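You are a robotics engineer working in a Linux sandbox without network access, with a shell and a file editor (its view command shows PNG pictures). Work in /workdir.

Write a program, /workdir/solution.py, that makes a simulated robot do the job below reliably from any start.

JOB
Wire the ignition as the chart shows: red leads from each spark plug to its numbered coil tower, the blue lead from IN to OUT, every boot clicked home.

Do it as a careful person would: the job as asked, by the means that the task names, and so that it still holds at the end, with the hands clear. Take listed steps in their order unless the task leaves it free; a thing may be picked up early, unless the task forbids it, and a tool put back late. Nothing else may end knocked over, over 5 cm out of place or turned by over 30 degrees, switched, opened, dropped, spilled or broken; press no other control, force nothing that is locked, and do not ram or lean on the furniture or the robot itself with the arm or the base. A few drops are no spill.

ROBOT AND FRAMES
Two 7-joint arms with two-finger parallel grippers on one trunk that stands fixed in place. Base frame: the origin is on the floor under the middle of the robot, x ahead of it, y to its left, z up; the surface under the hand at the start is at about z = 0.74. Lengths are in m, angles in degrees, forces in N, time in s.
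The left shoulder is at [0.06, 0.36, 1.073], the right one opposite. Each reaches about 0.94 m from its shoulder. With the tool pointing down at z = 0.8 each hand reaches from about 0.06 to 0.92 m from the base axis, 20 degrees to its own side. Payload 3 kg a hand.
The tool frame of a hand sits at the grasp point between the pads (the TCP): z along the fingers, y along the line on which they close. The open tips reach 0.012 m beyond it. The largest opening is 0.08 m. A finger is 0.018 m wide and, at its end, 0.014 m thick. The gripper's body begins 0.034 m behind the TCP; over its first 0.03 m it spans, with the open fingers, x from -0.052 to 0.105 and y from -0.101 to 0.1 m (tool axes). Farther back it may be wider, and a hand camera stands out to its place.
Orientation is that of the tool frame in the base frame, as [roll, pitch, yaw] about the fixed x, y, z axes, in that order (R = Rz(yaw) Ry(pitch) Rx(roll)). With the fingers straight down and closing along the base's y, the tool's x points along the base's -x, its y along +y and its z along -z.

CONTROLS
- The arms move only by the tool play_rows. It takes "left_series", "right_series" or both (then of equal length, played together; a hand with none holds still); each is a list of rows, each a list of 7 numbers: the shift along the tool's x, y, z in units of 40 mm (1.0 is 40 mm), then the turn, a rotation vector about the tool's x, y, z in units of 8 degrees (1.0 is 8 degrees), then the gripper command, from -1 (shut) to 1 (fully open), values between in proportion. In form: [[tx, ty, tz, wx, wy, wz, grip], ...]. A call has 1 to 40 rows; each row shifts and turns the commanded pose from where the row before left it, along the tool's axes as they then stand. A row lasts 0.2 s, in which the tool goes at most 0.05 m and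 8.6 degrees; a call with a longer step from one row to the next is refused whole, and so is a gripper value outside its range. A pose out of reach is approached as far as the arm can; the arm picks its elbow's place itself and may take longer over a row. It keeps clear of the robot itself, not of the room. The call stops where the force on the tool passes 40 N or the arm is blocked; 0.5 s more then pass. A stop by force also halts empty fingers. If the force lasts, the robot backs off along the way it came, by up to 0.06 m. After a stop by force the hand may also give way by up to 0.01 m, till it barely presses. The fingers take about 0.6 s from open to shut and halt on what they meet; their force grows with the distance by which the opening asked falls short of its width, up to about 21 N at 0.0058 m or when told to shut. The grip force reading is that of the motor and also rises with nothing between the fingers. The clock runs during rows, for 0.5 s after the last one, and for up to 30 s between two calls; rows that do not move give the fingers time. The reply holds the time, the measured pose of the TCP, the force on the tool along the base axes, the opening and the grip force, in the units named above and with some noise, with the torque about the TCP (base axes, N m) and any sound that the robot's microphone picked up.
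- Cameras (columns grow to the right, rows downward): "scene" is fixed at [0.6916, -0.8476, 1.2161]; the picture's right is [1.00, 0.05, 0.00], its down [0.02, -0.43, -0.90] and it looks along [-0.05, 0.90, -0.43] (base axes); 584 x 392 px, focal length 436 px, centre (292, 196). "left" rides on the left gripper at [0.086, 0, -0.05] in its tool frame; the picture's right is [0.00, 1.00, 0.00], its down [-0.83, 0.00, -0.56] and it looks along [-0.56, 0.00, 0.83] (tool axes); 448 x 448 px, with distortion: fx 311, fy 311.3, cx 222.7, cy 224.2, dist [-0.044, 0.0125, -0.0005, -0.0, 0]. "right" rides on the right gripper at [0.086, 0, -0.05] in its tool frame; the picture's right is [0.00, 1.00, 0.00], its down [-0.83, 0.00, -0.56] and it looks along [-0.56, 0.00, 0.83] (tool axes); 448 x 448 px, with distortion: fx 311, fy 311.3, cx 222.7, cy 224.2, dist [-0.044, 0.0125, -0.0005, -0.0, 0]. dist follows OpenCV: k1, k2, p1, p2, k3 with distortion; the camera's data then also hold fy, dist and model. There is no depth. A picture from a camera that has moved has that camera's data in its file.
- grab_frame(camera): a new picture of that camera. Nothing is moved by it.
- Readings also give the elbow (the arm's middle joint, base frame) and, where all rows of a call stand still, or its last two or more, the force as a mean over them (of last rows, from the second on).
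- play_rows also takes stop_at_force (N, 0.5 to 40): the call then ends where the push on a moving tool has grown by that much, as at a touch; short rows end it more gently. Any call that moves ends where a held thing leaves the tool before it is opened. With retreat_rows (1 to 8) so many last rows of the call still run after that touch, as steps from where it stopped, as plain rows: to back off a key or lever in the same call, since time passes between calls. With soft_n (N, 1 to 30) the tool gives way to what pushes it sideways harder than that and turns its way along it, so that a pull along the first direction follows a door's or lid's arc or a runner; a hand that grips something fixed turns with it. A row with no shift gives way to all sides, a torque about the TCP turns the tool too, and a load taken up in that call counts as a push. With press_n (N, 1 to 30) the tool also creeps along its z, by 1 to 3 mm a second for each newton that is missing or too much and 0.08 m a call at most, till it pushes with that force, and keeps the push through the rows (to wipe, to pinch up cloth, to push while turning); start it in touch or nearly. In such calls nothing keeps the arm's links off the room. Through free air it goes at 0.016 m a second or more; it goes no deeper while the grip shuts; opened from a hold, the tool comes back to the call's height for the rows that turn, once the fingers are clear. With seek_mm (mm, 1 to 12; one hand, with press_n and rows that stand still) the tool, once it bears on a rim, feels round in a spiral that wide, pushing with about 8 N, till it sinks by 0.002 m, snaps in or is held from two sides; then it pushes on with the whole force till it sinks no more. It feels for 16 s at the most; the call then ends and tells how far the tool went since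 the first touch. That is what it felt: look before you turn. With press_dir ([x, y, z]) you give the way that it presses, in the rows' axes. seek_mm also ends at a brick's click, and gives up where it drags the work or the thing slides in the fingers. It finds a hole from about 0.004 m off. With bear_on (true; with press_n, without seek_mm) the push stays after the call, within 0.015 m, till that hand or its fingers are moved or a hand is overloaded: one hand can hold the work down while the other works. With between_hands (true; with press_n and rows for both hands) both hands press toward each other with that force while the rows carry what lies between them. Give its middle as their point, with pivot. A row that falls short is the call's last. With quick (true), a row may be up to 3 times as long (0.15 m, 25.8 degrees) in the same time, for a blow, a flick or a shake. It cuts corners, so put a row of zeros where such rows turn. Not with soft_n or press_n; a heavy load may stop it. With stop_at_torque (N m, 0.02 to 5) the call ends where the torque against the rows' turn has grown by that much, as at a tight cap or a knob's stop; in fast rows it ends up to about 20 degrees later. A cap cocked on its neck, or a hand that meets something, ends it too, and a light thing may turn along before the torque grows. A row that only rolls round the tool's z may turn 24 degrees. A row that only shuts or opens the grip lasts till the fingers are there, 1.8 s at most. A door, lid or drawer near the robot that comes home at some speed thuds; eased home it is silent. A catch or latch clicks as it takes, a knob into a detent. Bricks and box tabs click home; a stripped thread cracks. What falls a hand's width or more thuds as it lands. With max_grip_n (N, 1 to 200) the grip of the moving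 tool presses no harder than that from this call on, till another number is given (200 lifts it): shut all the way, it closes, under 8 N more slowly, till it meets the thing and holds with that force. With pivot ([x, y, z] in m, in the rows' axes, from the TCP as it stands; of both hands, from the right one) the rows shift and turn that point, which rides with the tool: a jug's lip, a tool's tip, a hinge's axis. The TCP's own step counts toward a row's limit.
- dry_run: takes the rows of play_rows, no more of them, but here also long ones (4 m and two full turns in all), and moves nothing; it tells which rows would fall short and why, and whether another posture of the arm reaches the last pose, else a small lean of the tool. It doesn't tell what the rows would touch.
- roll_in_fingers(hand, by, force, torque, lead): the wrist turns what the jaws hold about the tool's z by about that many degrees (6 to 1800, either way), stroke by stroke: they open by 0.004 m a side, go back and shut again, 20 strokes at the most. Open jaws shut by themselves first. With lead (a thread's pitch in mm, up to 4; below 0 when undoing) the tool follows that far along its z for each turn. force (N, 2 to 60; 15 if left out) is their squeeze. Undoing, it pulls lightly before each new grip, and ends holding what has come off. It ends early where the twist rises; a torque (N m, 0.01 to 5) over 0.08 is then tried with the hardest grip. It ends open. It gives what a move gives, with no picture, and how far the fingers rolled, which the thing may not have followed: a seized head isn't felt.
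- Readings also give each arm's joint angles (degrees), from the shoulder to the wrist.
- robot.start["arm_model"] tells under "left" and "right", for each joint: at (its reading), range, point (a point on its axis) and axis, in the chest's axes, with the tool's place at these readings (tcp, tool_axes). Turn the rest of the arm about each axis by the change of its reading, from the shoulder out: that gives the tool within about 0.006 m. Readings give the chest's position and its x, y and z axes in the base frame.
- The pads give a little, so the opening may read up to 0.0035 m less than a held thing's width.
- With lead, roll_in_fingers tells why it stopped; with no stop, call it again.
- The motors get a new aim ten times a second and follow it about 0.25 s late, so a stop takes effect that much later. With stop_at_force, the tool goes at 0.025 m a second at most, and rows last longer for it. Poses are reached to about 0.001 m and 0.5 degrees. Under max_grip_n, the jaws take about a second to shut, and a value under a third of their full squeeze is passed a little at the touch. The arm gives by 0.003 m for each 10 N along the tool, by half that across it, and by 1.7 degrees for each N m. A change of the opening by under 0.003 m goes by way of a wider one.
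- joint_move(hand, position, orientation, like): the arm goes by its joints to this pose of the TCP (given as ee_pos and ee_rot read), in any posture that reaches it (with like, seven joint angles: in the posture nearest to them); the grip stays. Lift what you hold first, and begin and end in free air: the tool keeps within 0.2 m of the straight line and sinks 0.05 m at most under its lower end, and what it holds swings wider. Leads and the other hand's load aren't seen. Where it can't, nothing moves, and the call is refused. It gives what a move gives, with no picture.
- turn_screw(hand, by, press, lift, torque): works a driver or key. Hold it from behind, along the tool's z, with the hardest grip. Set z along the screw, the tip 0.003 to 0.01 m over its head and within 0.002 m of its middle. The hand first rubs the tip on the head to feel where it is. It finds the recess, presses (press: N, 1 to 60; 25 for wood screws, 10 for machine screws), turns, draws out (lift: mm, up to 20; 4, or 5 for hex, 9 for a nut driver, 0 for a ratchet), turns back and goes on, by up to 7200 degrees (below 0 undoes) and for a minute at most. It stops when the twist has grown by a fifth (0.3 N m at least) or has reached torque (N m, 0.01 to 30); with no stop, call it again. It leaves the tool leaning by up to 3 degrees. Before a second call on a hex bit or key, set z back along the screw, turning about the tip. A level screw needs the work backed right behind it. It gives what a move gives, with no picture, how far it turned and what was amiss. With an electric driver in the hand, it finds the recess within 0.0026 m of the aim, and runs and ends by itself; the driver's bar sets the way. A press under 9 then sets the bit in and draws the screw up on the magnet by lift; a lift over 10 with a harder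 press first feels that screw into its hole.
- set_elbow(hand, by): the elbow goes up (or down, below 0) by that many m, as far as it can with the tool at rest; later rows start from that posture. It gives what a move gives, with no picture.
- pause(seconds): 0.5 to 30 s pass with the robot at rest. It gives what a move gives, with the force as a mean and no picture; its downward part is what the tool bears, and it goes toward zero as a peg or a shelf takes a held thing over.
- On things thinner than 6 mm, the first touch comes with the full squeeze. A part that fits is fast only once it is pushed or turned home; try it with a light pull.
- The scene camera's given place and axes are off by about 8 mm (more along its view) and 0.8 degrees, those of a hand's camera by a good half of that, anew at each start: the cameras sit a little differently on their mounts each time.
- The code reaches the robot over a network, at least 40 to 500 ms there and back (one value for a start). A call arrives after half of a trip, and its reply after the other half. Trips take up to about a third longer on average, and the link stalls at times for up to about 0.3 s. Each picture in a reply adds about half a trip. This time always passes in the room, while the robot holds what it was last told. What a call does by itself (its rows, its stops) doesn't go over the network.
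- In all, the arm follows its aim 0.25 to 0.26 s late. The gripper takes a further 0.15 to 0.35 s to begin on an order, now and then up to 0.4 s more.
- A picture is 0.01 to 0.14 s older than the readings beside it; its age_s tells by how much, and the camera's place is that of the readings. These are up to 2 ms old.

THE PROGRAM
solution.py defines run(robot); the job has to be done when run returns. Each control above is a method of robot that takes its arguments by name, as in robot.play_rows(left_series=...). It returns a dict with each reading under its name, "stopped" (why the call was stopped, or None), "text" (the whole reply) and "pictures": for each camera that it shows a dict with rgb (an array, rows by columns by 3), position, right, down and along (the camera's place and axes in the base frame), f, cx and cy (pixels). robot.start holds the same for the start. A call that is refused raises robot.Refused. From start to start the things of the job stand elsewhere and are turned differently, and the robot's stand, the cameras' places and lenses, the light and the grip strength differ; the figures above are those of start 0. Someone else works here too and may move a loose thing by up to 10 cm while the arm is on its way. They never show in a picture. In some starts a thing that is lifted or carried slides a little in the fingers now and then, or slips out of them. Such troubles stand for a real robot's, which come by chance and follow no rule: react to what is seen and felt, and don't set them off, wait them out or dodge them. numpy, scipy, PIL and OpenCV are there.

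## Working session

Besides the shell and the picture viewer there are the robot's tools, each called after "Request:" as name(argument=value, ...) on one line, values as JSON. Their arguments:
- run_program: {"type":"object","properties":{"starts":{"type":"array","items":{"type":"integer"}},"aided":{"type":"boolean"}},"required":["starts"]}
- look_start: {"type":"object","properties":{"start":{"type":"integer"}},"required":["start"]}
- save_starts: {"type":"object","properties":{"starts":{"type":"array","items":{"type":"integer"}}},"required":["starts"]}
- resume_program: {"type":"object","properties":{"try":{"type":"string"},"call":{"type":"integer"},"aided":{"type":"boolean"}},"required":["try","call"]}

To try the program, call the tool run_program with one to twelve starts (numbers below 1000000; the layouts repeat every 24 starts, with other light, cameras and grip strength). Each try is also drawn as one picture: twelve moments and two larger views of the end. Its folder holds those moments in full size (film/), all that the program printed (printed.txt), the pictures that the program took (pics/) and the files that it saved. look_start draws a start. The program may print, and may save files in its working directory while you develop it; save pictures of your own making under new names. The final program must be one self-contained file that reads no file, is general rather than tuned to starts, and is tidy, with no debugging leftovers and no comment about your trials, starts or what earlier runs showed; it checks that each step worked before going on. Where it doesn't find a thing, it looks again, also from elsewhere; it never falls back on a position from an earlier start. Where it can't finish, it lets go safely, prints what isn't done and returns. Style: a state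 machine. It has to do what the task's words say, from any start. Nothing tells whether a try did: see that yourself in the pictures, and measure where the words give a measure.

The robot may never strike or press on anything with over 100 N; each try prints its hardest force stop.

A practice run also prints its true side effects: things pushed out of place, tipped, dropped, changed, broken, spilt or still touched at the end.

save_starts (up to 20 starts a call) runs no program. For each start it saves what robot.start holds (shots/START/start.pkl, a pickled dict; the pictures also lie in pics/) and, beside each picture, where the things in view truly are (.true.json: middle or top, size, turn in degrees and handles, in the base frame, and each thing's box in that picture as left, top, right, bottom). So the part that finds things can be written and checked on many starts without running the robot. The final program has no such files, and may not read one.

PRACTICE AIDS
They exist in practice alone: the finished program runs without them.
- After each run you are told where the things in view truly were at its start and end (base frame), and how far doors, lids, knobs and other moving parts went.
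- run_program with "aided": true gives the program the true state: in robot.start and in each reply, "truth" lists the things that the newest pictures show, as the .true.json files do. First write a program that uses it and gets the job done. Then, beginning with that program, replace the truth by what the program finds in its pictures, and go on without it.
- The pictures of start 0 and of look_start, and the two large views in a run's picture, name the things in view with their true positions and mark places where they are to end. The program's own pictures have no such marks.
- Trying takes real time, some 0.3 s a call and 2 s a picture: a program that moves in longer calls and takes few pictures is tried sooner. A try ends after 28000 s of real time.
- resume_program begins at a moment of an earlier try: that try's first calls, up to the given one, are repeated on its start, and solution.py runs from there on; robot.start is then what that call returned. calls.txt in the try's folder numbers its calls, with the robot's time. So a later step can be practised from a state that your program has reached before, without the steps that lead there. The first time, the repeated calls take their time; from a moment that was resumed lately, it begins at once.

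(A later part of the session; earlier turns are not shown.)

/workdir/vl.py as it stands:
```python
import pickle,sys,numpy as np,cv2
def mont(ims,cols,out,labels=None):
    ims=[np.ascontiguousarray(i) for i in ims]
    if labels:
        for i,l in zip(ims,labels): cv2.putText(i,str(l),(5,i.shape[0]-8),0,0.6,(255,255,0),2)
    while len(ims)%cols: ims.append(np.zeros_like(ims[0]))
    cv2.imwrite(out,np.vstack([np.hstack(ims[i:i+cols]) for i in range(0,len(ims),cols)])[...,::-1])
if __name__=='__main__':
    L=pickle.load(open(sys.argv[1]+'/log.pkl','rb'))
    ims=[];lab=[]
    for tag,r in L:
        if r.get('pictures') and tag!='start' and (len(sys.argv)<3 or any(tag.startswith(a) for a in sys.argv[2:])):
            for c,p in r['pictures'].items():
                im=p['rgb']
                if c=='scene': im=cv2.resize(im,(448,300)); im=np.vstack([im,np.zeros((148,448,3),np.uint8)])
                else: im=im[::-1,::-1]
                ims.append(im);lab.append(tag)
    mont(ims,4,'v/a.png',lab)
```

Request:
run_program(starts=[7200,7203,7205,7206,7213,7219,7216,7218,7222,7211])

```text
start 7200: the program ran to its end; ended at 1274 s after 535 calls; force stops 0; side effects: none; picture: runs/040_start7200/film.png
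truly, at the start (base frame, m): red lead middle [0.638, 0.23, 0.748]; black lead boot middle [0.579, 0.347, 0.749], turned 11.0 degrees; black lead boot middle [0.673, 0.351, 0.75], turned 3.0 degrees; red lead middle [0.56, -0.119, 0.744]; black lead boot middle [0.579, 0.005, 0.749], turned -26.0 degrees; black lead boot middle [0.644, -0.026, 0.749], turned -25.0 degrees; red lead middle [0.656, -0.255, 0.744]; black lead boot middle [0.647, -0.377, 0.749], turned -171.0 degrees; black lead boot middle [0.718, -0.366, 0.749], turned -171.0 degrees; red lead middle [0.668, 0.18, 0.744]; black lead boot middle [0.68, 0.056, 0.749], turned -158.0 degrees; black lead boot middle [0.746, 0.084, 0.749], turned -157.0 degrees; blue lead middle [0.754, -0.362, 0.751]; blue lead boot middle [0.708, -0.275, 0.749], turned 10.0 degrees; blue lead boot middle [0.779, -0.263, 0.749], turned 10.0 degrees
truly, at the end (base frame, m): red lead middle [0.671, -0.029, 0.779]; black lead boot middle [0.788, 0.026, 0.795], turned -90.0 degrees; black lead boot middle [0.788, -0.089, 0.795], turned -90.0 degrees; red lead middle [0.691, -0.047, 0.774]; black lead boot middle [0.788, 0.086, 0.795], turned -90.0 degrees; black lead boot middle [0.788, -0.179, 0.795], turned -90.0 degrees; red lead middle [0.686, 0.078, 0.778]; black lead boot middle [0.788, -0.044, 0.795], turned -90.0 degrees; black lead boot middle [0.788, 0.206, 0.795], turned -90.0 degrees; red lead middle [0.693, 0.006, 0.777]; black lead boot middle [0.788, -0.134, 0.795], turned -90.0 degrees; black lead boot middle [0.788, 0.146, 0.795], turned -90.0 degrees; blue lead middle [0.696, -0.259, 0.789]; blue lead boot middle [0.788, -0.224, 0.795], turned -90.0 degrees; blue lead boot middle [0.788, -0.309, 0.795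], turned -90.0 degrees
All five leads are wired and clicked home.

start 7203: the program ran to its end; ended at 1225 s after 560 calls; force stops 0; side effects: none; picture: runs/040_start7203/film.png
truly, at the start (base frame, m): red lead middle [0.666, 0.187, 0.744]; black lead boot middle [0.645, 0.31, 0.749], turned -7.0 degrees; black lead boot middle [0.717, 0.301, 0.749], turned -7.0 degrees; red lead middle [0.613, -0.14, 0.747]; black lead boot middle [0.58, -0.017, 0.749], turned 1.0 degrees; black lead boot middle [0.648, -0.024, 0.749], turned 1.0 degrees; red lead middle [0.641, -0.285, 0.746]; black lead boot middle [0.604, -0.404, 0.749], turned 179.0 degrees; black lead boot middle [0.679, -0.404, 0.749], turned -179.0 degrees; red lead middle [0.743, 0.331, 0.744]; black lead boot middle [0.676, 0.226, 0.749], turned 164.0 degrees; black lead boot middle [0.745, 0.206, 0.749], turned 164.0 degrees; blue lead middle [0.738, -0.238, 0.744]; blue lead boot middle [0.697, -0.146, 0.749], turned 3.0 degrees; blue lead boot middle [0.769, -0.142, 0.749], turned 3.0 degrees
truly, at the end (base frame, m): red lead middle [0.671, 0.021, 0.781]; black lead boot middle [0.788, 0.076, 0.795], turned -90.0 degrees; black lead boot middle [0.788, -0.039, 0.795], turned -90.0 degrees; red lead middle [0.694, 0.055, 0.778]; black lead boot middle [0.788, 0.196, 0.795], turned -90.0 degrees; black lead boot middle [0.788, -0.084, 0.795], turned -90.0 degrees; red lead middle [0.691, 0.004, 0.778]; black lead boot middle [0.788, 0.136, 0.795], turned 90.0 degrees; black lead boot middle [0.788, -0.129, 0.795], turned 90.0 degrees; red lead middle [0.686, 0.13, 0.779]; black lead boot middle [0.788, 0.006, 0.795], turned -90.0 degrees; black lead boot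 middle [0.788, 0.256, 0.795], turned -90.0 degrees; blue lead middle [0.696, -0.215, 0.779]; blue lead boot middle [0.788, -0.174, 0.795], turned -90.0 degrees; blue lead boot middle [0.788, -0.259, 0.795], turned -90.0 degrees
All five leads are wired and clicked home.

start 7205: the program ran to its end; ended at 1310 s after 587 calls; force stops 0; side effects: none; picture: runs/040_start7205/film.png
truly, at the start (base frame, m): red lead middle [0.545, 0.167, 0.744]; black lead boot middle [0.569, 0.289, 0.749], turned -28.0 degrees; black lead boot middle [0.633, 0.256, 0.749], turned -28.0 degrees; red lead middle [0.564, -0.052, 0.744]; black lead boot middle [0.572, 0.072, 0.749], turned -20.0 degrees; black lead boot middle [0.64, 0.047, 0.749], turned -20.0 degrees; red lead middle [0.663, -0.271, 0.746]; black lead boot middle [0.58, -0.365, 0.749], turned 154.0 degrees; black lead boot middle [0.644, -0.393, 0.749], turned 154.0 degrees; red lead middle [0.713, 0.395, 0.744]; black lead boot middle [0.682, 0.274, 0.749], turned -178.0 degrees; black lead boot middle [0.754, 0.277, 0.749], turned -178.0 degrees; blue lead middle [0.657, -0.202, 0.745]; blue lead boot middle [0.68, -0.106, 0.749], turned -35.0 degrees; blue lead boot middle [0.741, -0.144, 0.75], turned -37.0 degrees
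truly, at the end (base frame, m): red lead middle [0.687, 0.13, 0.778]; black lead boot middle [0.788, 0.256, 0.795], turned -90.0 degrees; black lead boot middle [0.788, 0.006, 0.795], turned -90.0 degrees; red lead middle [0.691, 0.003, 0.775]; black lead boot middle [0.788, 0.136, 0.795], turned -90.0 degrees; black lead boot middle [0.788, -0.129, 0.795], turned -90.0 degrees; red lead middle [0.671, 0.018, 0.783]; black lead boot middle [0.788, 0.076, 0.795], turned 90.0 degrees; black lead boot middle [0.788, -0.039, 0.795], turned 90.0 degrees; red lead middle [0.693, 0.055, 0.779]; black lead boot middle [0.788, -0.084, 0.795], turned -90.0 degrees; black lead boot middle [0.788, 0.196, 0.795], turned -90.0 degrees; blue lead middle [0.696, -0.216, 0.781]; blue lead boot middle [0.788, -0.174, 0.795], turned -90.0 degrees; blue lead boot middle [0.788, -0.259, 0.795], turned -90.0 degrees
All five leads are wired and clicked home.

start 7206: the program ran to its end; ended at 1157 s after 531 calls; force stops 0; side effects: none; picture: runs/040_start7206/film.png
truly, at the start (base frame, m): red lead middle [0.641, 0.204, 0.744]; black lead boot middle [0.591, 0.313, 0.749], turned 13.0 degrees; black lead boot middle [0.661, 0.33, 0.749], turned 13.0 degrees; red lead middle [0.663, -0.088, 0.744]; black lead boot middle [0.572, -0.001, 0.749], turned 29.0 degrees; black lead boot middle [0.635, 0.034, 0.749], turned 29.0 degrees; red lead middle [0.671, -0.368, 0.744]; black lead boot middle [0.649, -0.491, 0.749], turned -173.0 degrees; black lead boot middle [0.721, -0.483, 0.749], turned -174.0 degrees; red lead middle [0.733, 0.273, 0.744]; black lead boot middle [0.689, 0.157, 0.749], turned 176.0 degrees; black lead boot middle [0.761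, 0.152, 0.749], turned 176.0 degrees; blue lead middle [0.728, -0.411, 0.744]; blue lead boot middle [0.691, -0.337, 0.749], turned 9.0 degrees; blue lead boot middle [0.762, -0.325, 0.749], turned 9.0 degrees
truly, at the end (base frame, m): red lead middle [0.694, 0.007, 0.777]; black lead boot middle [0.788, 0.146, 0.795], turned -90.0 degrees; black lead boot middle [0.788, -0.134, 0.795], turned -90.0 degrees; red lead middle [0.691, -0.047, 0.774]; black lead boot middle [0.788, 0.086, 0.795], turned -90.0 degrees; black lead boot middle [0.788, -0.179, 0.795], turned -90.0 degrees; red lead middle [0.671, -0.03, 0.779]; black lead boot middle [0.788, -0.089, 0.795], turned -90.0 degrees; black lead boot middle [0.788, 0.026, 0.795], turned -90.0 degrees; red lead middle [0.686, 0.08, 0.777]; black lead boot middle [0.788, -0.044, 0.795], turned -90.0 degrees; black lead boot middle [0.788, 0.206, 0.795], turned -90.0 degrees; blue lead middle [0.709, -0.254, 0.786]; blue lead boot middle [0.788, -0.224, 0.795], turned -90.0 degrees; blue lead boot middle [0.788, -0.309, 0.795], turned -90.0 degrees
left hand, red lead: it slipped out; looking again
All five leads are wired and clicked home.

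start 7213: the program ran to its end; ended at 1199 s after 528 calls; force stops 0; side effects: none; picture: runs/040_start7213/film.png
truly, at the start (base frame, m): red lead middle [0.703, 0.191, 0.744]; black lead boot middle [0.647, 0.303, 0.749], turned 10.0 degrees; black lead boot middle [0.718, 0.315, 0.749], turned 10.0 degrees; red lead middle [0.619, -0.042, 0.744]; black lead boot middle [0.597, 0.08, 0.749], turned -7.0 degrees; black lead boot middle [0.668, 0.072, 0.749], turned -7.0 degrees; red lead middle [0.572, -0.298, 0.746]; black lead boot middle [0.594, -0.422, 0.749], turned -152.0 degrees; black lead boot middle [0.672, -0.377, 0.75], turned -145.0 degrees; red lead middle [0.735, 0.274, 0.744]; black lead boot middle [0.715, 0.151, 0.749], turned -172.0 degrees; black lead boot middle [0.787, 0.161, 0.749], turned -173.0 degrees; blue lead middle [0.662, -0.301, 0.744]; blue lead boot middle [0.621, -0.216, 0.749], turned 4.0 degrees; blue lead boot middle [0.679, -0.2, 0.749], turned 7.0 degrees
truly, at the end (base frame, m): red lead middle [0.694, 0.055, 0.777]; black lead boot middle [0.788, 0.196, 0.795], turned -90.0 degrees; black lead boot middle [0.788, -0.084, 0.795], turned -90.0 degrees; red lead middle [0.691, 0.003, 0.774]; black lead boot middle [0.788, 0.136, 0.795], turned -90.0 degrees; black lead boot middle [0.788, -0.129, 0.795], turned -90.0 degrees; red lead middle [0.671, 0.02, 0.778]; black lead boot middle [0.788, -0.039, 0.795], turned -90.0 degrees; black lead boot middle [0.788, 0.076, 0.795], turned -90.0 degrees; red lead middle [0.686, 0.131, 0.777]; black lead boot middle [0.788, 0.006, 0.795], turned -90.0 degrees; black lead boot middle [0.788, 0.256, 0.795], turned -90.0 degrees; blue lead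 middle [0.696, -0.215, 0.78]; blue lead boot middle [0.788, -0.174, 0.795], turned -90.0 degrees; blue lead boot middle [0.788, -0.259, 0.795], turned -90.0 degrees
All five leads are wired and clicked home.

start 7219: the program ran to its end; ended at 1103 s after 519 calls; force stops 0; side effects: none; picture: runs/040_start7219/film.png
truly, at the start (base frame, m): red lead middle [0.592, 0.306, 0.744]; black lead boot middle [0.599, 0.43, 0.749], turned -20.0 degrees; black lead boot middle [0.667, 0.405, 0.749], turned -20.0 degrees; red lead middle [0.612, -0.051, 0.744]; black lead boot middle [0.632, 0.072, 0.749], turned -26.0 degrees; black lead boot middle [0.696, 0.04, 0.749], turned -26.0 degrees; red lead middle [0.53, -0.237, 0.743]; black lead boot middle [0.572, -0.354, 0.749], turned -144.0 degrees; black lead boot middle [0.63, -0.312, 0.749], turned -144.0 degrees; red lead middle [0.725, 0.316, 0.744]; black lead boot middle [0.702, 0.194, 0.749], turned -174.0 degrees; black lead boot middle [0.774, 0.202, 0.749], turned -174.0 degrees; blue lead middle [0.755, -0.306, 0.744]; blue lead boot middle [0.693, -0.227, 0.749], turned 17.0 degrees; blue lead boot middle [0.762, -0.206, 0.749], turned 17.0 degrees
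truly, at the end (base frame, m): red lead middle [0.694, 0.055, 0.778]; black lead boot middle [0.788, 0.196, 0.795], turned -90.0 degrees; black lead boot middle [0.788, -0.084, 0.795], turned -90.0 degrees; red lead middle [0.691, 0.002, 0.776]; black lead boot middle [0.788, 0.136, 0.795], turned -90.0 degrees; black lead boot middle [0.788, -0.129, 0.795], turned -90.0 degrees; red lead middle [0.671, 0.02, 0.78]; black lead boot middle [0.788, -0.039, 0.795], turned -90.0 degrees; black lead boot middle [0.788, 0.076, 0.795], turned -90.0 degrees; red lead middle [0.686, 0.13, 0.778]; black lead boot middle [0.788, 0.006, 0.795], turned -90.0 degrees; black lead boot middle [0.788, 0.256, 0.795], turned -90.0 degrees; blue lead middle [0.696, -0.215, 0.78]; blue lead boot middle [0.788, -0.174, 0.795], turned -90.0 degrees; blue lead boot middle [0.788, -0.259, 0.795], turned -90.0 degrees
right hand, blue lead: it slipped out; looking again
All five leads are wired and clicked home.

start 7216: the program ran to its end; ended at 1289 s after 585 calls; force stops 0; side effects: none; picture: runs/040_start7216/film.png
truly, at the start (base frame, m): red lead middle [0.62, 0.147, 0.744]; black lead boot middle [0.582, 0.266, 0.749], turned 1.0 degrees; black lead boot middle [0.654, 0.267, 0.749], turned 1.0 degrees; red lead middle [0.732, -0.172, 0.753]; black lead boot middle [0.651, -0.079, 0.749], turned 24.0 degrees; black lead boot middle [0.717, -0.05, 0.749], turned 24.0 degrees; red lead middle [0.618, -0.175, 0.744]; black lead boot middle [0.558, -0.285, 0.749], turned 168.0 degrees; black lead boot middle [0.628, -0.3, 0.749], turned 168.0 degrees; red lead middle [0.752, 0.272, 0.744]; black lead boot middle [0.696, 0.161, 0.749], turned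 170.0 degrees; black lead boot middle [0.767, 0.148, 0.749], turned 170.0 degrees; blue lead middle [0.697, -0.325, 0.744]; blue lead boot middle [0.699, -0.225, 0.749], turned -22.0 degrees; blue lead boot middle [0.766, -0.252, 0.749], turned -22.0 degrees
truly, at the end (base frame, m): red lead middle [0.691, -0.047, 0.774]; black lead boot middle [0.788, 0.086, 0.795], turned -90.0 degrees; black lead boot middle [0.788, -0.179, 0.795], turned -90.0 degrees; red lead middle [0.685, 0.08, 0.78]; black lead boot middle [0.788, 0.206, 0.795], turned -90.0 degrees; black lead boot middle [0.788, -0.044, 0.795], turned -90.0 degrees; red lead middle [0.671, -0.029, 0.78]; black lead boot middle [0.788, -0.089, 0.795], turned -90.0 degrees; black lead boot middle [0.788, 0.026, 0.795], turned -90.0 degrees; red lead middle [0.694, 0.005, 0.777]; black lead boot middle [0.788, -0.134, 0.795], turned -90.0 degrees; black lead boot middle [0.788, 0.146, 0.795], turned -90.0 degrees; blue lead middle [0.696, -0.265, 0.78]; blue lead boot middle [0.788, -0.224, 0.795], turned -90.0 degrees; blue lead boot middle [0.788, -0.309, 0.795], turned -90.0 degrees
All five leads are wired and clicked home.

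start 7218: the program ran to its end; ended at 1303 s after 593 calls; force stops 0; side effects: none; picture: runs/040_start7218/film.png
truly, at the start (base frame, m): red lead middle [0.597, 0.237, 0.744]; black lead boot middle [0.557, 0.355, 0.749], turned 2.0 degrees; black lead boot middle [0.629, 0.358, 0.749], turned 2.0 degrees; red lead middle [0.712, -0.052, 0.744]; black lead boot middle [0.646, 0.054, 0.749], turned 15.0 degrees; black lead boot middle [0.716, 0.072, 0.749], turned 15.0 degrees; red lead middle [0.63, -0.214, 0.744]; black lead boot middle [0.59, -0.328, 0.749], turned 173.0 degrees; black lead boot middle [0.662, -0.337, 0.749], turned 173.0 degrees; red lead middle [0.685, 0.311, 0.744]; black lead boot middle [0.685, 0.182, 0.749], turned -155.0 degrees; black lead boot middle [0.75, 0.212, 0.749], turned -155.0 degrees; blue lead middle [0.696, -0.31, 0.745]; blue lead boot middle [0.683, -0.203, 0.749], turned -31.0 degrees; blue lead boot middle [0.744, -0.241, 0.749], turned -31.0 degrees
truly, at the end (base frame, m): red lead middle [0.694, 0.055, 0.777]; black lead boot middle [0.788, 0.196, 0.795], turned -90.0 degrees; black lead boot middle [0.788, -0.084, 0.795], turned -90.0 degrees; red lead middle [0.691, 0.003, 0.774]; black lead boot middle [0.788, 0.136, 0.795], turned -90.0 degrees; black lead boot middle [0.788, -0.129, 0.795], turned -90.0 degrees; red lead middle [0.671, 0.011, 0.78]; black lead boot middle [0.788, -0.039, 0.795], turned -90.0 degrees; black lead boot middle [0.788, 0.076, 0.795], turned -90.0 degrees; red lead middle [0.687, 0.135, 0.776]; black lead boot middle [0.788, 0.006, 0.795], turned -90.0 degrees; black lead boot middle [0.788, 0.256, 0.795], turned -90.0 degrees; blue lead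 middle [0.705, -0.243, 0.777]; blue lead boot middle [0.788, -0.174, 0.795], turned -90.0 degrees; blue lead boot middle [0.788, -0.259, 0.795], turned -90.0 degrees
right hand, red lead: it is no longer gripped; looking again
All five leads are wired and clicked home.

start 7222: the program ran to its end; ended at 1297 s after 564 calls; force stops 0; side effects: none; picture: runs/040_start7222/film.png
truly, at the start (base frame, m): red lead middle [0.556, 0.201, 0.744]; black lead boot middle [0.586, 0.322, 0.749], turned -31.0 degrees; black lead boot middle [0.648, 0.286, 0.749], turned -31.0 degrees; red lead middle [0.666, -0.03, 0.744]; black lead boot middle [0.657, 0.094, 0.749], turned -13.0 degrees; black lead boot middle [0.727, 0.079, 0.749], turned -13.0 degrees; red lead middle [0.68, -0.292, 0.744]; black lead boot middle [0.62, -0.404, 0.749], turned 168.0 degrees; black lead boot middle [0.692, -0.413, 0.749], turned 166.0 degrees; red lead middle [0.784, 0.317, 0.744]; black lead boot middle [0.704, 0.224, 0.749], turned 154.0 degrees; black lead boot middle [0.768, 0.192, 0.749], turned 154.0 degrees; blue lead middle [0.723, -0.355, 0.744]; blue lead boot middle [0.691, -0.265, 0.749], turned -6.0 degrees; blue lead boot middle [0.772, -0.272, 0.749], turned -11.0 degrees
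truly, at the end (base frame, m): red lead middle [0.694, 0.055, 0.776]; black lead boot middle [0.788, 0.196, 0.795], turned -90.0 degrees; black lead boot middle [0.788, -0.084, 0.795], turned -90.0 degrees; red lead middle [0.691, 0.003, 0.774]; black lead boot middle [0.788, 0.136, 0.795], turned -90.0 degrees; black lead boot middle [0.788, -0.129, 0.795], turned -90.0 degrees; red lead middle [0.671, 0.02, 0.779]; black lead boot middle [0.788, -0.039, 0.795], turned -90.0 degrees; black lead boot middle [0.788, 0.076, 0.795], turned -90.0 degrees; red lead middle [0.687, 0.129, 0.777]; black lead boot middle [0.788, 0.006, 0.795], turned -90.0 degrees; black lead boot middle [0.788, 0.256, 0.795], turned -90.0 degrees; blue lead middle [0.702, -0.219, 0.782]; blue lead boot middle [0.788, -0.174, 0.795], turned -90.0 degrees; blue lead boot middle [0.788, -0.259, 0.795], turned -90.0 degrees
All five leads are wired and clicked home.

start 7211: the program ran to its end; ended at 1252 s after 501 calls; force stops 0; side effects: none; picture: runs/040_start7211/film.png
truly, at the start (base frame, m): red lead middle [0.654, 0.151, 0.744]; black lead boot middle [0.573, 0.247, 0.749], turned 23.0 degrees; black lead boot middle [0.639, 0.275, 0.749], turned 23.0 degrees; red lead middle [0.592, -0.092, 0.744]; black lead boot middle [0.561, 0.028, 0.749], turned -2.0 degrees; black lead boot middle [0.633, 0.025, 0.749], turned -2.0 degrees; red lead middle [0.649, -0.33, 0.744]; black lead boot middle [0.603, -0.446, 0.749], turned 175.0 degrees; black lead boot middle [0.675, -0.452, 0.749], turned 175.0 degrees; red lead middle [0.743, 0.192, 0.744]; black lead boot middle [0.726, 0.071, 0.749], turned -171.0 degrees; black lead boot middle [0.786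, 0.076, 0.749], turned -176.0 degrees; blue lead middle [0.751, -0.355, 0.744]; blue lead boot middle [0.705, -0.266, 0.749], turned 6.0 degrees; blue lead boot middle [0.777, -0.258, 0.749], turned 6.0 degrees
truly, at the end (base frame, m): red lead middle [0.687, 0.08, 0.777]; black lead boot middle [0.788, 0.206, 0.795], turned -90.0 degrees; black lead boot middle [0.788, -0.044, 0.795], turned -90.0 degrees; red lead middle [0.691, -0.047, 0.774]; black lead boot middle [0.788, 0.086, 0.795], turned -90.0 degrees; black lead boot middle [0.788, -0.179, 0.795], turned -90.0 degrees; red lead middle [0.671, -0.03, 0.779]; black lead boot middle [0.788, -0.089, 0.795], turned -90.0 degrees; black lead boot middle [0.788, 0.026, 0.795], turned -90.0 degrees; red lead middle [0.694, 0.005, 0.777]; black lead boot middle [0.788, -0.134, 0.795], turned -90.0 degrees; black lead boot middle [0.788, 0.146, 0.795], turned -90.0 degrees; blue lead middle [0.696, -0.265, 0.78]; blue lead boot middle [0.788, -0.224, 0.795], turned -90.0 degrees; blue lead boot middle [0.788, -0.309, 0.795], turned -90.0 degrees
All five leads are wired and clicked home.
```

View /workdir/runs/040_start7203/film.png

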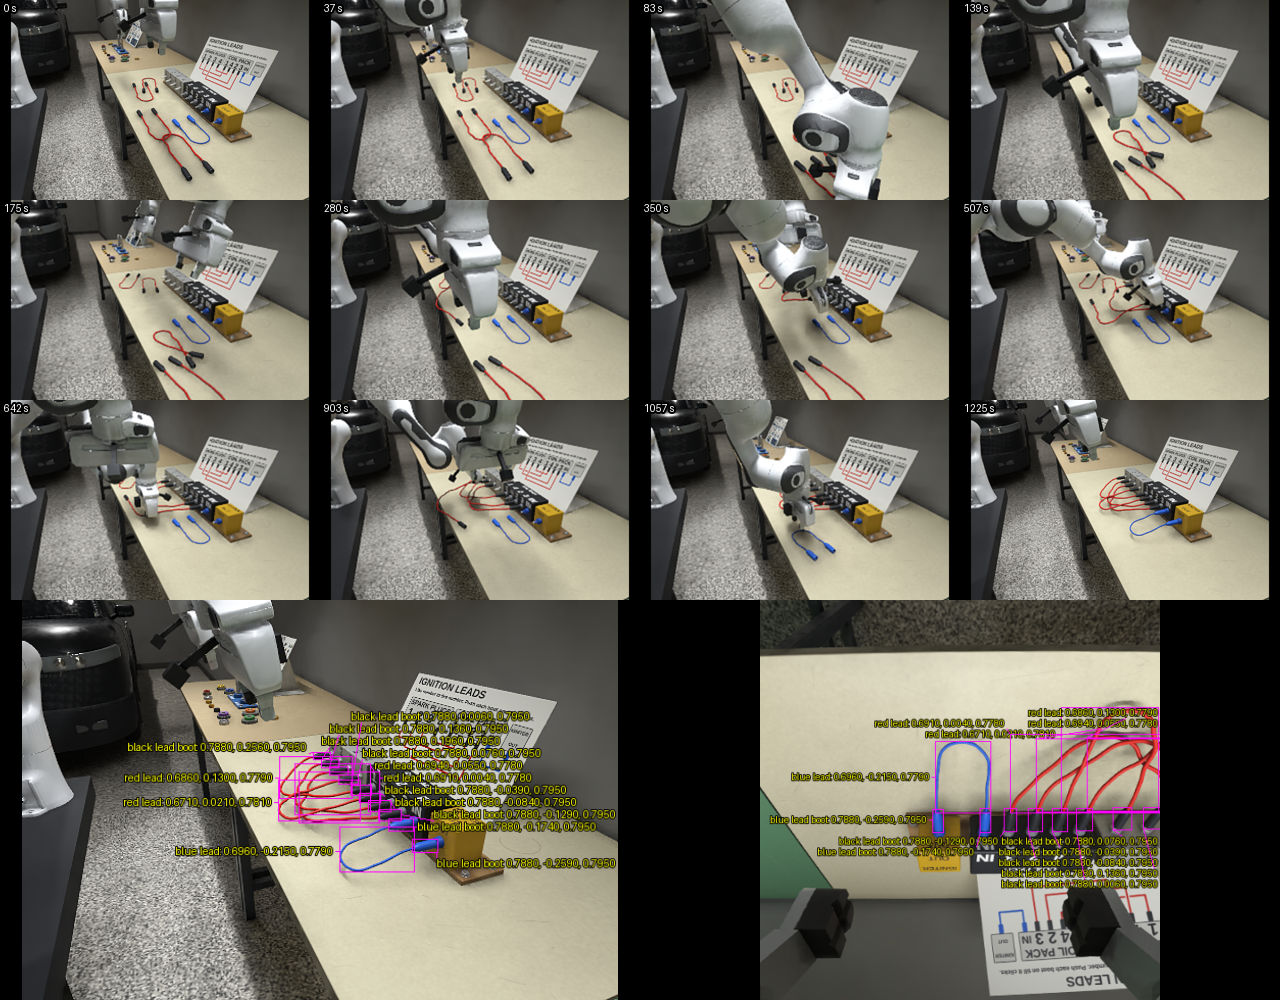

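```bash
cd /workdir && python - <<'E'
import glob,cv2
from vl import mont
ims=[];lab=[]
for s in (7203,7205):
    P=sorted(glob.glob('runs/040_start%d/pics/*.png'%s))[-8:]
    for p in (P[0],P[3],P[4],P[6]):
        ims.append(cv2.resize(cv2.imread(p)[::-1,::-1,::-1].copy(),(380,380))); lab.append('%d %s'%(s,p.split('/')[-1]))
mont(ims,4,'v/a.png',lab)
E
```

```text
(no output)
```

View /workdir/v/a.png

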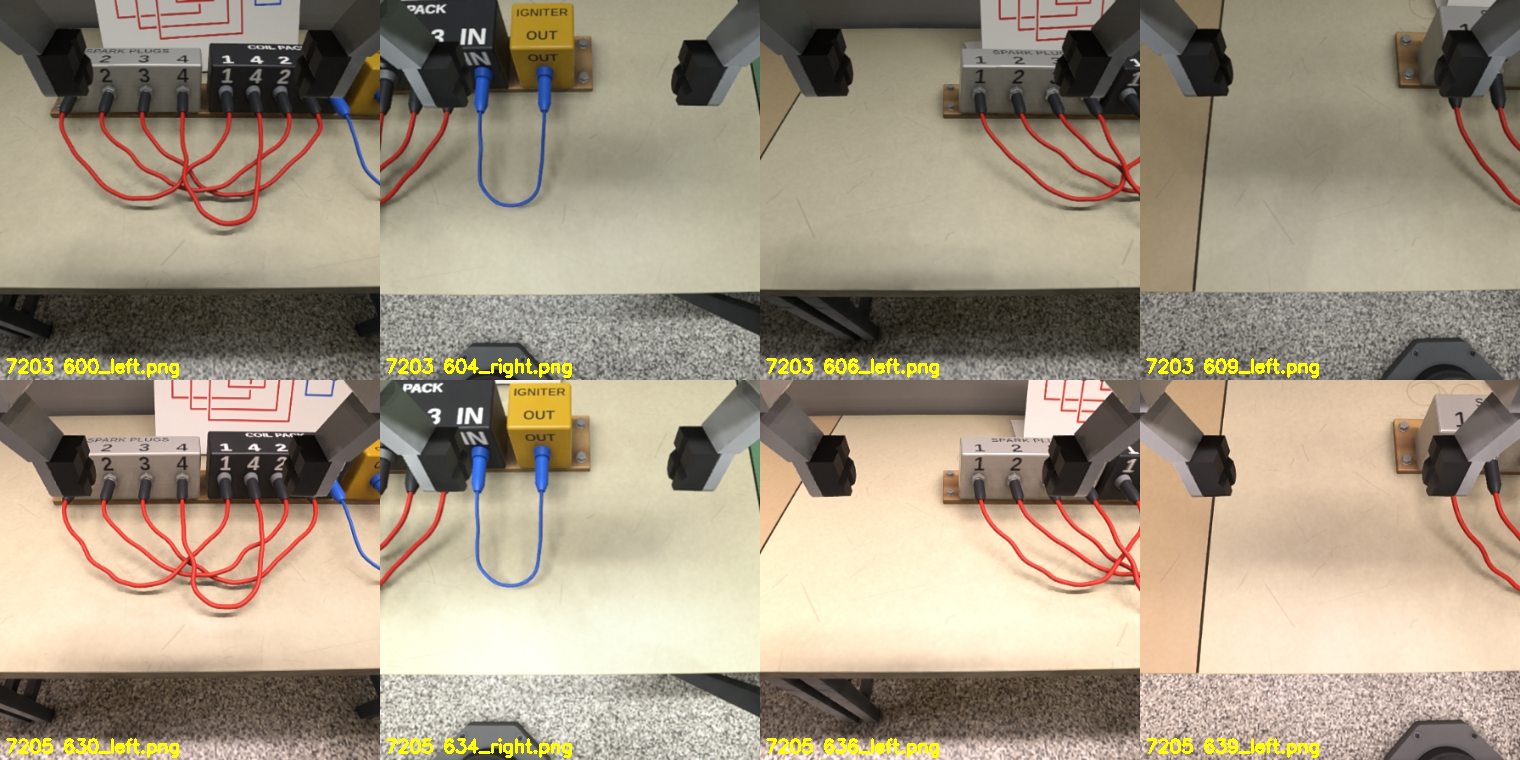

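Request:
run_program(starts=[7201,7202,7204,7207,7208,7209,7210])

```text
start 7201: the program ran to its end; ended at 1238 s after 557 calls; force stops 0; side effects: none; picture: runs/041_start7201/film.png
truly, at the start (base frame, m): red lead middle [0.722, 0.138, 0.744]; black lead boot middle [0.665, 0.249, 0.749], turned 10.0 degrees; black lead boot middle [0.736, 0.262, 0.749], turned 11.0 degrees; red lead middle [0.733, -0.191, 0.744]; black lead boot middle [0.685, -0.076, 0.749], turned 6.0 degrees; black lead boot middle [0.756, -0.069, 0.749], turned 6.0 degrees; red lead middle [0.609, -0.185, 0.744]; black lead boot middle [0.578, -0.306, 0.749], turned -178.0 degrees; black lead boot middle [0.65, -0.303, 0.749], turned -178.0 degrees; red lead middle [0.769, 0.286, 0.744]; black lead boot middle [0.712, 0.183, 0.749], turned 160.0 degrees; black lead boot middle [0.78, 0.159, 0.749], turned 160.0 degrees; blue lead middle [0.759, -0.423, 0.744]; blue lead boot middle [0.703, -0.34, 0.749], turned 13.0 degrees; blue lead boot middle [0.773, -0.323, 0.749], turned 13.0 degrees
truly, at the end (base frame, m): red lead middle [0.694, 0.005, 0.777]; black lead boot middle [0.788, 0.146, 0.795], turned -90.0 degrees; black lead boot middle [0.788, -0.134, 0.795], turned -90.0 degrees; red lead middle [0.691, -0.047, 0.774]; black lead boot middle [0.788, 0.086, 0.795], turned -90.0 degrees; black lead boot middle [0.788, -0.179, 0.795], turned -90.0 degrees; red lead middle [0.671, -0.031, 0.778]; black lead boot middle [0.788, -0.089, 0.795], turned -90.0 degrees; black lead boot middle [0.788, 0.026, 0.795], turned -90.0 degrees; red lead middle [0.687, 0.074, 0.778]; black lead boot middle [0.788, -0.044, 0.795], turned -90.0 degrees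; black lead boot middle [0.788, 0.206, 0.795], turned -90.0 degrees; blue lead middle [0.696, -0.265, 0.78]; blue lead boot middle [0.788, -0.224, 0.795], turned -90.0 degrees; blue lead boot middle [0.788, -0.309, 0.795], turned -90.0 degrees
All five leads are wired and clicked home.

start 7202: the program ran to its end; ended at 1250 s after 496 calls; force stops 0; side effects: none; picture: runs/041_start7202/film.png
truly, at the start (base frame, m): red lead middle [0.619, 0.25, 0.744]; black lead boot middle [0.574, 0.366, 0.749], turned 5.0 degrees; black lead boot middle [0.645, 0.372, 0.749], turned 5.0 degrees; red lead middle [0.735, -0.06, 0.744]; black lead boot middle [0.656, 0.036, 0.749], turned 23.0 degrees; black lead boot middle [0.722, 0.064, 0.749], turned 23.0 degrees; red lead middle [0.644, -0.258, 0.744]; black lead boot middle [0.572, -0.36, 0.749], turned 162.0 degrees; black lead boot middle [0.641, -0.383, 0.749], turned 162.0 degrees; red lead middle [0.68, 0.327, 0.749]; black lead boot middle [0.621, 0.215, 0.749], turned 171.0 degrees; black lead boot middle [0.693, 0.205, 0.749], turned 171.0 degrees; blue lead middle [0.737, -0.296, 0.744]; blue lead boot middle [0.709, -0.199, 0.749], turned -5.0 degrees; blue lead boot middle [0.781, -0.205, 0.749], turned -5.0 degrees
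truly, at the end (base frame, m): red lead middle [0.694, 0.055, 0.777]; black lead boot middle [0.788, 0.196, 0.795], turned -90.0 degrees; black lead boot middle [0.788, -0.084, 0.795], turned -90.0 degrees; red lead middle [0.691, 0.003, 0.774]; black lead boot middle [0.788, 0.136, 0.795], turned -90.0 degrees; black lead boot middle [0.788, -0.129, 0.795], turned -90.0 degrees; red lead middle [0.671, 0.021, 0.782]; black lead boot middle [0.788, -0.039, 0.795], turned -90.0 degrees; black lead boot middle [0.788, 0.076, 0.795], turned -90.0 degrees; red lead middle [0.686, 0.132, 0.779]; black lead boot middle [0.788, 0.006, 0.795], turned -90.0 degrees; black lead boot middle [0.788, 0.256, 0.795], turned -90.0 degrees; blue lead middle [0.696, -0.215, 0.78]; blue lead boot middle [0.788, -0.174, 0.795], turned -90.0 degrees; blue lead boot middle [0.788, -0.259, 0.795], turned -90.0 degrees
All five leads are wired and clicked home.

start 7204: the program ran to its end; ended at 1518 s after 647 calls; force stops 0; side effects: none; picture: runs/041_start7204/film.png
truly, at the start (base frame, m): red lead middle [0.645, 0.239, 0.744]; black lead boot middle [0.6, 0.327, 0.749], turned 35.0 degrees; black lead boot middle [0.659, 0.368, 0.749], turned 35.0 degrees; red lead middle [0.598, -0.035, 0.744]; black lead boot middle [0.612, 0.089, 0.749], turned -23.0 degrees; black lead boot middle [0.678, 0.061, 0.749], turned -23.0 degrees; red lead middle [0.655, -0.304, 0.745]; black lead boot middle [0.603, -0.404, 0.749], turned 155.0 degrees; black lead boot middle [0.668, -0.435, 0.749], turned 155.0 degrees; red lead middle [0.693, 0.306, 0.748]; black lead boot middle [0.611, 0.21, 0.749], turned 159.0 degrees; black lead boot middle [0.679,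 0.184, 0.749], turned 159.0 degrees; blue lead middle [0.711, -0.347, 0.744]; blue lead boot middle [0.7, -0.247, 0.749], turned -14.0 degrees; blue lead boot middle [0.77, -0.265, 0.749], turned -14.0 degrees
truly, at the end (base frame, m): red lead middle [0.699, 0.066, 0.774]; black lead boot middle [0.788, 0.196, 0.795], turned -90.0 degrees; black lead boot middle [0.788, -0.084, 0.795], turned -90.0 degrees; red lead middle [0.692, 0.003, 0.772]; black lead boot middle [0.788, 0.136, 0.795], turned -90.0 degrees; black lead boot middle [0.788, -0.129, 0.795], turned -90.0 degrees; red lead middle [0.675, -0.002, 0.779]; black lead boot middle [0.788, -0.039, 0.795], turned -90.0 degrees; black lead boot middle [0.788, 0.076, 0.795], turned -90.0 degrees; red lead middle [0.687, 0.132, 0.778]; black lead boot middle [0.788, 0.006, 0.795], turned -90.0 degrees; black lead boot middle [0.788, 0.256, 0.795], turned -90.0 degrees; blue lead middle [0.696, -0.214, 0.78]; blue lead boot middle [0.788, -0.174, 0.795], turned -90.0 degrees; blue lead boot middle [0.788, -0.259, 0.795], turned -90.0 degrees
right hand, red lead: it sits askew in the fingers; putting it back
left hand, red lead: it slipped out; looking again
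All five leads are wired and clicked home.

start 7207: the program ran to its end; ended at 1469 s after 641 calls; force stops 0; side effects: none; picture: runs/041_start7207/film.png
truly, at the start (base frame, m): red lead middle [0.637, 0.215, 0.753]; black lead boot middle [0.662, 0.332, 0.749], turned -23.0 degrees; black lead boot middle [0.728, 0.304, 0.749], turned -24.0 degrees; red lead middle [0.68, -0.14, 0.749]; black lead boot middle [0.659, -0.021, 0.749], turned -9.0 degrees; black lead boot middle [0.73, -0.032, 0.749], turned -8.0 degrees; red lead middle [0.592, -0.174, 0.744]; black lead boot middle [0.58, -0.298, 0.749], turned -169.0 degrees; black lead boot middle [0.651, -0.284, 0.749], turned -169.0 degrees; red lead middle [0.654, 0.341, 0.744]; black lead boot middle [0.628, 0.219, 0.749], turned -175.0 degrees; black lead boot middle [0.699, 0.225, 0.749], turned -175.0 degrees; blue lead middle [0.762, -0.315, 0.744]; blue lead boot middle [0.709, -0.23, 0.749], turned 11.0 degrees; blue lead boot middle [0.779, -0.216, 0.749], turned 11.0 degrees
truly, at the end (base frame, m): red lead middle [0.695, 0.06, 0.779]; black lead boot middle [0.788, 0.196, 0.795], turned -90.0 degrees; black lead boot middle [0.788, -0.084, 0.795], turned -90.0 degrees; red lead middle [0.692, 0.0, 0.775]; black lead boot middle [0.788, 0.136, 0.795], turned -90.0 degrees; black lead boot middle [0.788, -0.129, 0.795], turned -90.0 degrees; red lead middle [0.67, 0.02, 0.785]; black lead boot middle [0.788, -0.039, 0.795], turned -90.0 degrees; black lead boot middle [0.788, 0.076, 0.795], turned -90.0 degrees; red lead middle [0.687, 0.13, 0.776]; black lead boot middle [0.788, 0.006, 0.795], turned -90.0 degrees; black lead boot middle [0.788, 0.256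, 0.795], turned -90.0 degrees; blue lead middle [0.696, -0.215, 0.78]; blue lead boot middle [0.788, -0.174, 0.795], turned -90.0 degrees; blue lead boot middle [0.788, -0.259, 0.795], turned -90.0 degrees
left hand, red lead: it slipped out; looking again
left hand, red lead: it slipped out; looking again
All five leads are wired and clicked home.

start 7208: the program ran to its end; ended at 1610 s after 733 calls; force stops 0; side effects: none; picture: runs/041_start7208/film.png
truly, at the start (base frame, m): red lead middle [0.642, 0.257, 0.744]; black lead boot middle [0.586, 0.363, 0.749], turned 17.0 degrees; black lead boot middle [0.655, 0.385, 0.749], turned 17.0 degrees; red lead middle [0.677, -0.109, 0.751]; black lead boot middle [0.661, -0.034, 0.749], turned 34.0 degrees; black lead boot middle [0.721, 0.006, 0.749], turned 33.0 degrees; red lead middle [0.662, -0.206, 0.744]; black lead boot middle [0.576, -0.296, 0.749], turned 153.0 degrees; black lead boot middle [0.64, -0.329, 0.749], turned 153.0 degrees; red lead middle [0.717, 0.298, 0.744]; black lead boot middle [0.689, 0.177, 0.749], turned -176.0 degrees; black lead boot middle [0.761, 0.181, 0.749], turned -176.0 degrees; blue lead middle [0.694, -0.274, 0.744]; blue lead boot middle [0.679, -0.175, 0.749], turned -12.0 degrees; blue lead boot middle [0.749, -0.189, 0.749], turned -12.0 degrees
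truly, at the end (base frame, m): red lead middle [0.686, 0.135, 0.781]; black lead boot middle [0.788, 0.256, 0.795], turned -90.0 degrees; black lead boot middle [0.788, 0.006, 0.795], turned -90.0 degrees; red lead middle [0.702, 0.017, 0.777]; black lead boot middle [0.788, 0.136, 0.795], turned -90.0 degrees; black lead boot middle [0.788, -0.129, 0.795], turned -90.0 degrees; red lead middle [0.671, 0.02, 0.782]; black lead boot middle [0.788, -0.039, 0.795], turned -90.0 degrees; black lead boot middle [0.788, 0.076, 0.795], turned -90.0 degrees; red lead middle [0.694, 0.058, 0.775]; black lead boot middle [0.788, -0.084, 0.795], turned -90.0 degrees; black lead boot middle [0.788, 0.196, 0.795], turned -90.0 degrees; blue lead middle [0.697, -0.214, 0.78]; blue lead boot middle [0.788, -0.174, 0.795], turned -90.0 degrees; blue lead boot middle [0.788, -0.259, 0.795], turned -90.0 degrees
left hand, red lead: it slipped out; looking again
All five leads are wired and clicked home.

start 7209: the program ran to its end; ended at 1295 s after 609 calls; force stops 0; side effects: none; picture: runs/041_start7209/film.png
truly, at the start (base frame, m): red lead middle [0.634, 0.258, 0.744]; black lead boot middle [0.579, 0.368, 0.749], turned 10.0 degrees; black lead boot middle [0.649, 0.384, 0.749], turned 9.0 degrees; red lead middle [0.675, 0.004, 0.744]; black lead boot middle [0.657, 0.127, 0.749], turned -8.0 degrees; black lead boot middle [0.728, 0.117, 0.749], turned -8.0 degrees; red lead middle [0.705, -0.325, 0.746]; black lead boot middle [0.631, -0.424, 0.749], turned 161.0 degrees; black lead boot middle [0.699, -0.45, 0.749], turned 160.0 degrees; red lead middle [0.768, 0.364, 0.744]; black lead boot middle [0.712, 0.256, 0.749], turned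 170.0 degrees; black lead boot middle [0.77, 0.24, 0.749], turned 165.0 degrees; blue lead middle [0.733, -0.213, 0.744]; blue lead boot middle [0.68, -0.128, 0.749], turned 11.0 degrees; blue lead boot middle [0.751, -0.114, 0.749], turned 11.0 degrees
truly, at the end (base frame, m): red lead middle [0.694, 0.055, 0.778]; black lead boot middle [0.788, 0.196, 0.795], turned -90.0 degrees; black lead boot middle [0.788, -0.084, 0.795], turned -90.0 degrees; red lead middle [0.691, 0.003, 0.775]; black lead boot middle [0.788, 0.136, 0.795], turned -90.0 degrees; black lead boot middle [0.788, -0.129, 0.795], turned -90.0 degrees; red lead middle [0.671, 0.02, 0.78]; black lead boot middle [0.788, -0.039, 0.795], turned -90.0 degrees; black lead boot middle [0.788, 0.076, 0.795], turned -90.0 degrees; red lead middle [0.686, 0.13, 0.777]; black lead boot middle [0.788, 0.006, 0.795], turned -90.0 degrees; black lead boot middle [0.788, 0.256, 0.795], turned -90.0 degrees; blue lead middle [0.696, -0.215, 0.782]; blue lead boot middle [0.788, -0.174, 0.795], turned -90.0 degrees; blue lead boot middle [0.788, -0.259, 0.795], turned -90.0 degrees
right hand, blue lead: missed; looking again
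All five leads are wired and clicked home.

start 7210: the program ran to its end; ended at 1305 s after 550 calls; force stops 0; side effects: none; picture: runs/041_start7210/film.png
truly, at the start (base frame, m): red lead middle [0.608, 0.187, 0.744]; black lead boot middle [0.568, 0.304, 0.749], turned 0.0 degrees; black lead boot middle [0.64, 0.303, 0.749], turned 0.0 degrees; red lead middle [0.671, -0.028, 0.744]; black lead boot middle [0.57, 0.046, 0.749], turned 37.0 degrees; black lead boot middle [0.627, 0.089, 0.749], turned 37.0 degrees; red lead middle [0.66, -0.229, 0.744]; black lead boot middle [0.652, -0.331, 0.749], turned 169.0 degrees; black lead boot middle [0.722, -0.344, 0.749], turned 169.0 degrees; red lead middle [0.66, 0.339, 0.744]; black lead boot middle [0.613, 0.224, 0.749], turned 174.0 degrees; black lead boot middle [0.684, 0.217, 0.749], turned 174.0 degrees; blue lead middle [0.682, -0.264, 0.751]; blue lead boot middle [0.678, -0.161, 0.749], turned -24.0 degrees; blue lead boot middle [0.744, -0.191, 0.749], turned -24.0 degrees
truly, at the end (base frame, m): red lead middle [0.673, 0.017, 0.781]; black lead boot middle [0.788, 0.076, 0.795], turned -90.0 degrees; black lead boot middle [0.788, -0.039, 0.795], turned -90.0 degrees; red lead middle [0.691, 0.004, 0.774]; black lead boot middle [0.788, 0.136, 0.795], turned -90.0 degrees; black lead boot middle [0.788, -0.129, 0.795], turned -90.0 degrees; red lead middle [0.696, 0.048, 0.78]; black lead boot middle [0.788, -0.084, 0.795], turned -90.0 degrees; black lead boot middle [0.788, 0.196, 0.795], turned -90.0 degrees; red lead middle [0.685, 0.131, 0.781]; black lead boot middle [0.788, 0.006, 0.795], turned -90.0 degrees; black lead boot middle [0.788, 0.256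, 0.795], turned -90.0 degrees; blue lead middle [0.696, -0.225, 0.786]; blue lead boot middle [0.788, -0.174, 0.795], turned -90.0 degrees; blue lead boot middle [0.788, -0.259, 0.795], turned -90.0 degrees
right hand, red lead: it hangs over the edge; laying it down again
All five leads are wired and clicked home.
```

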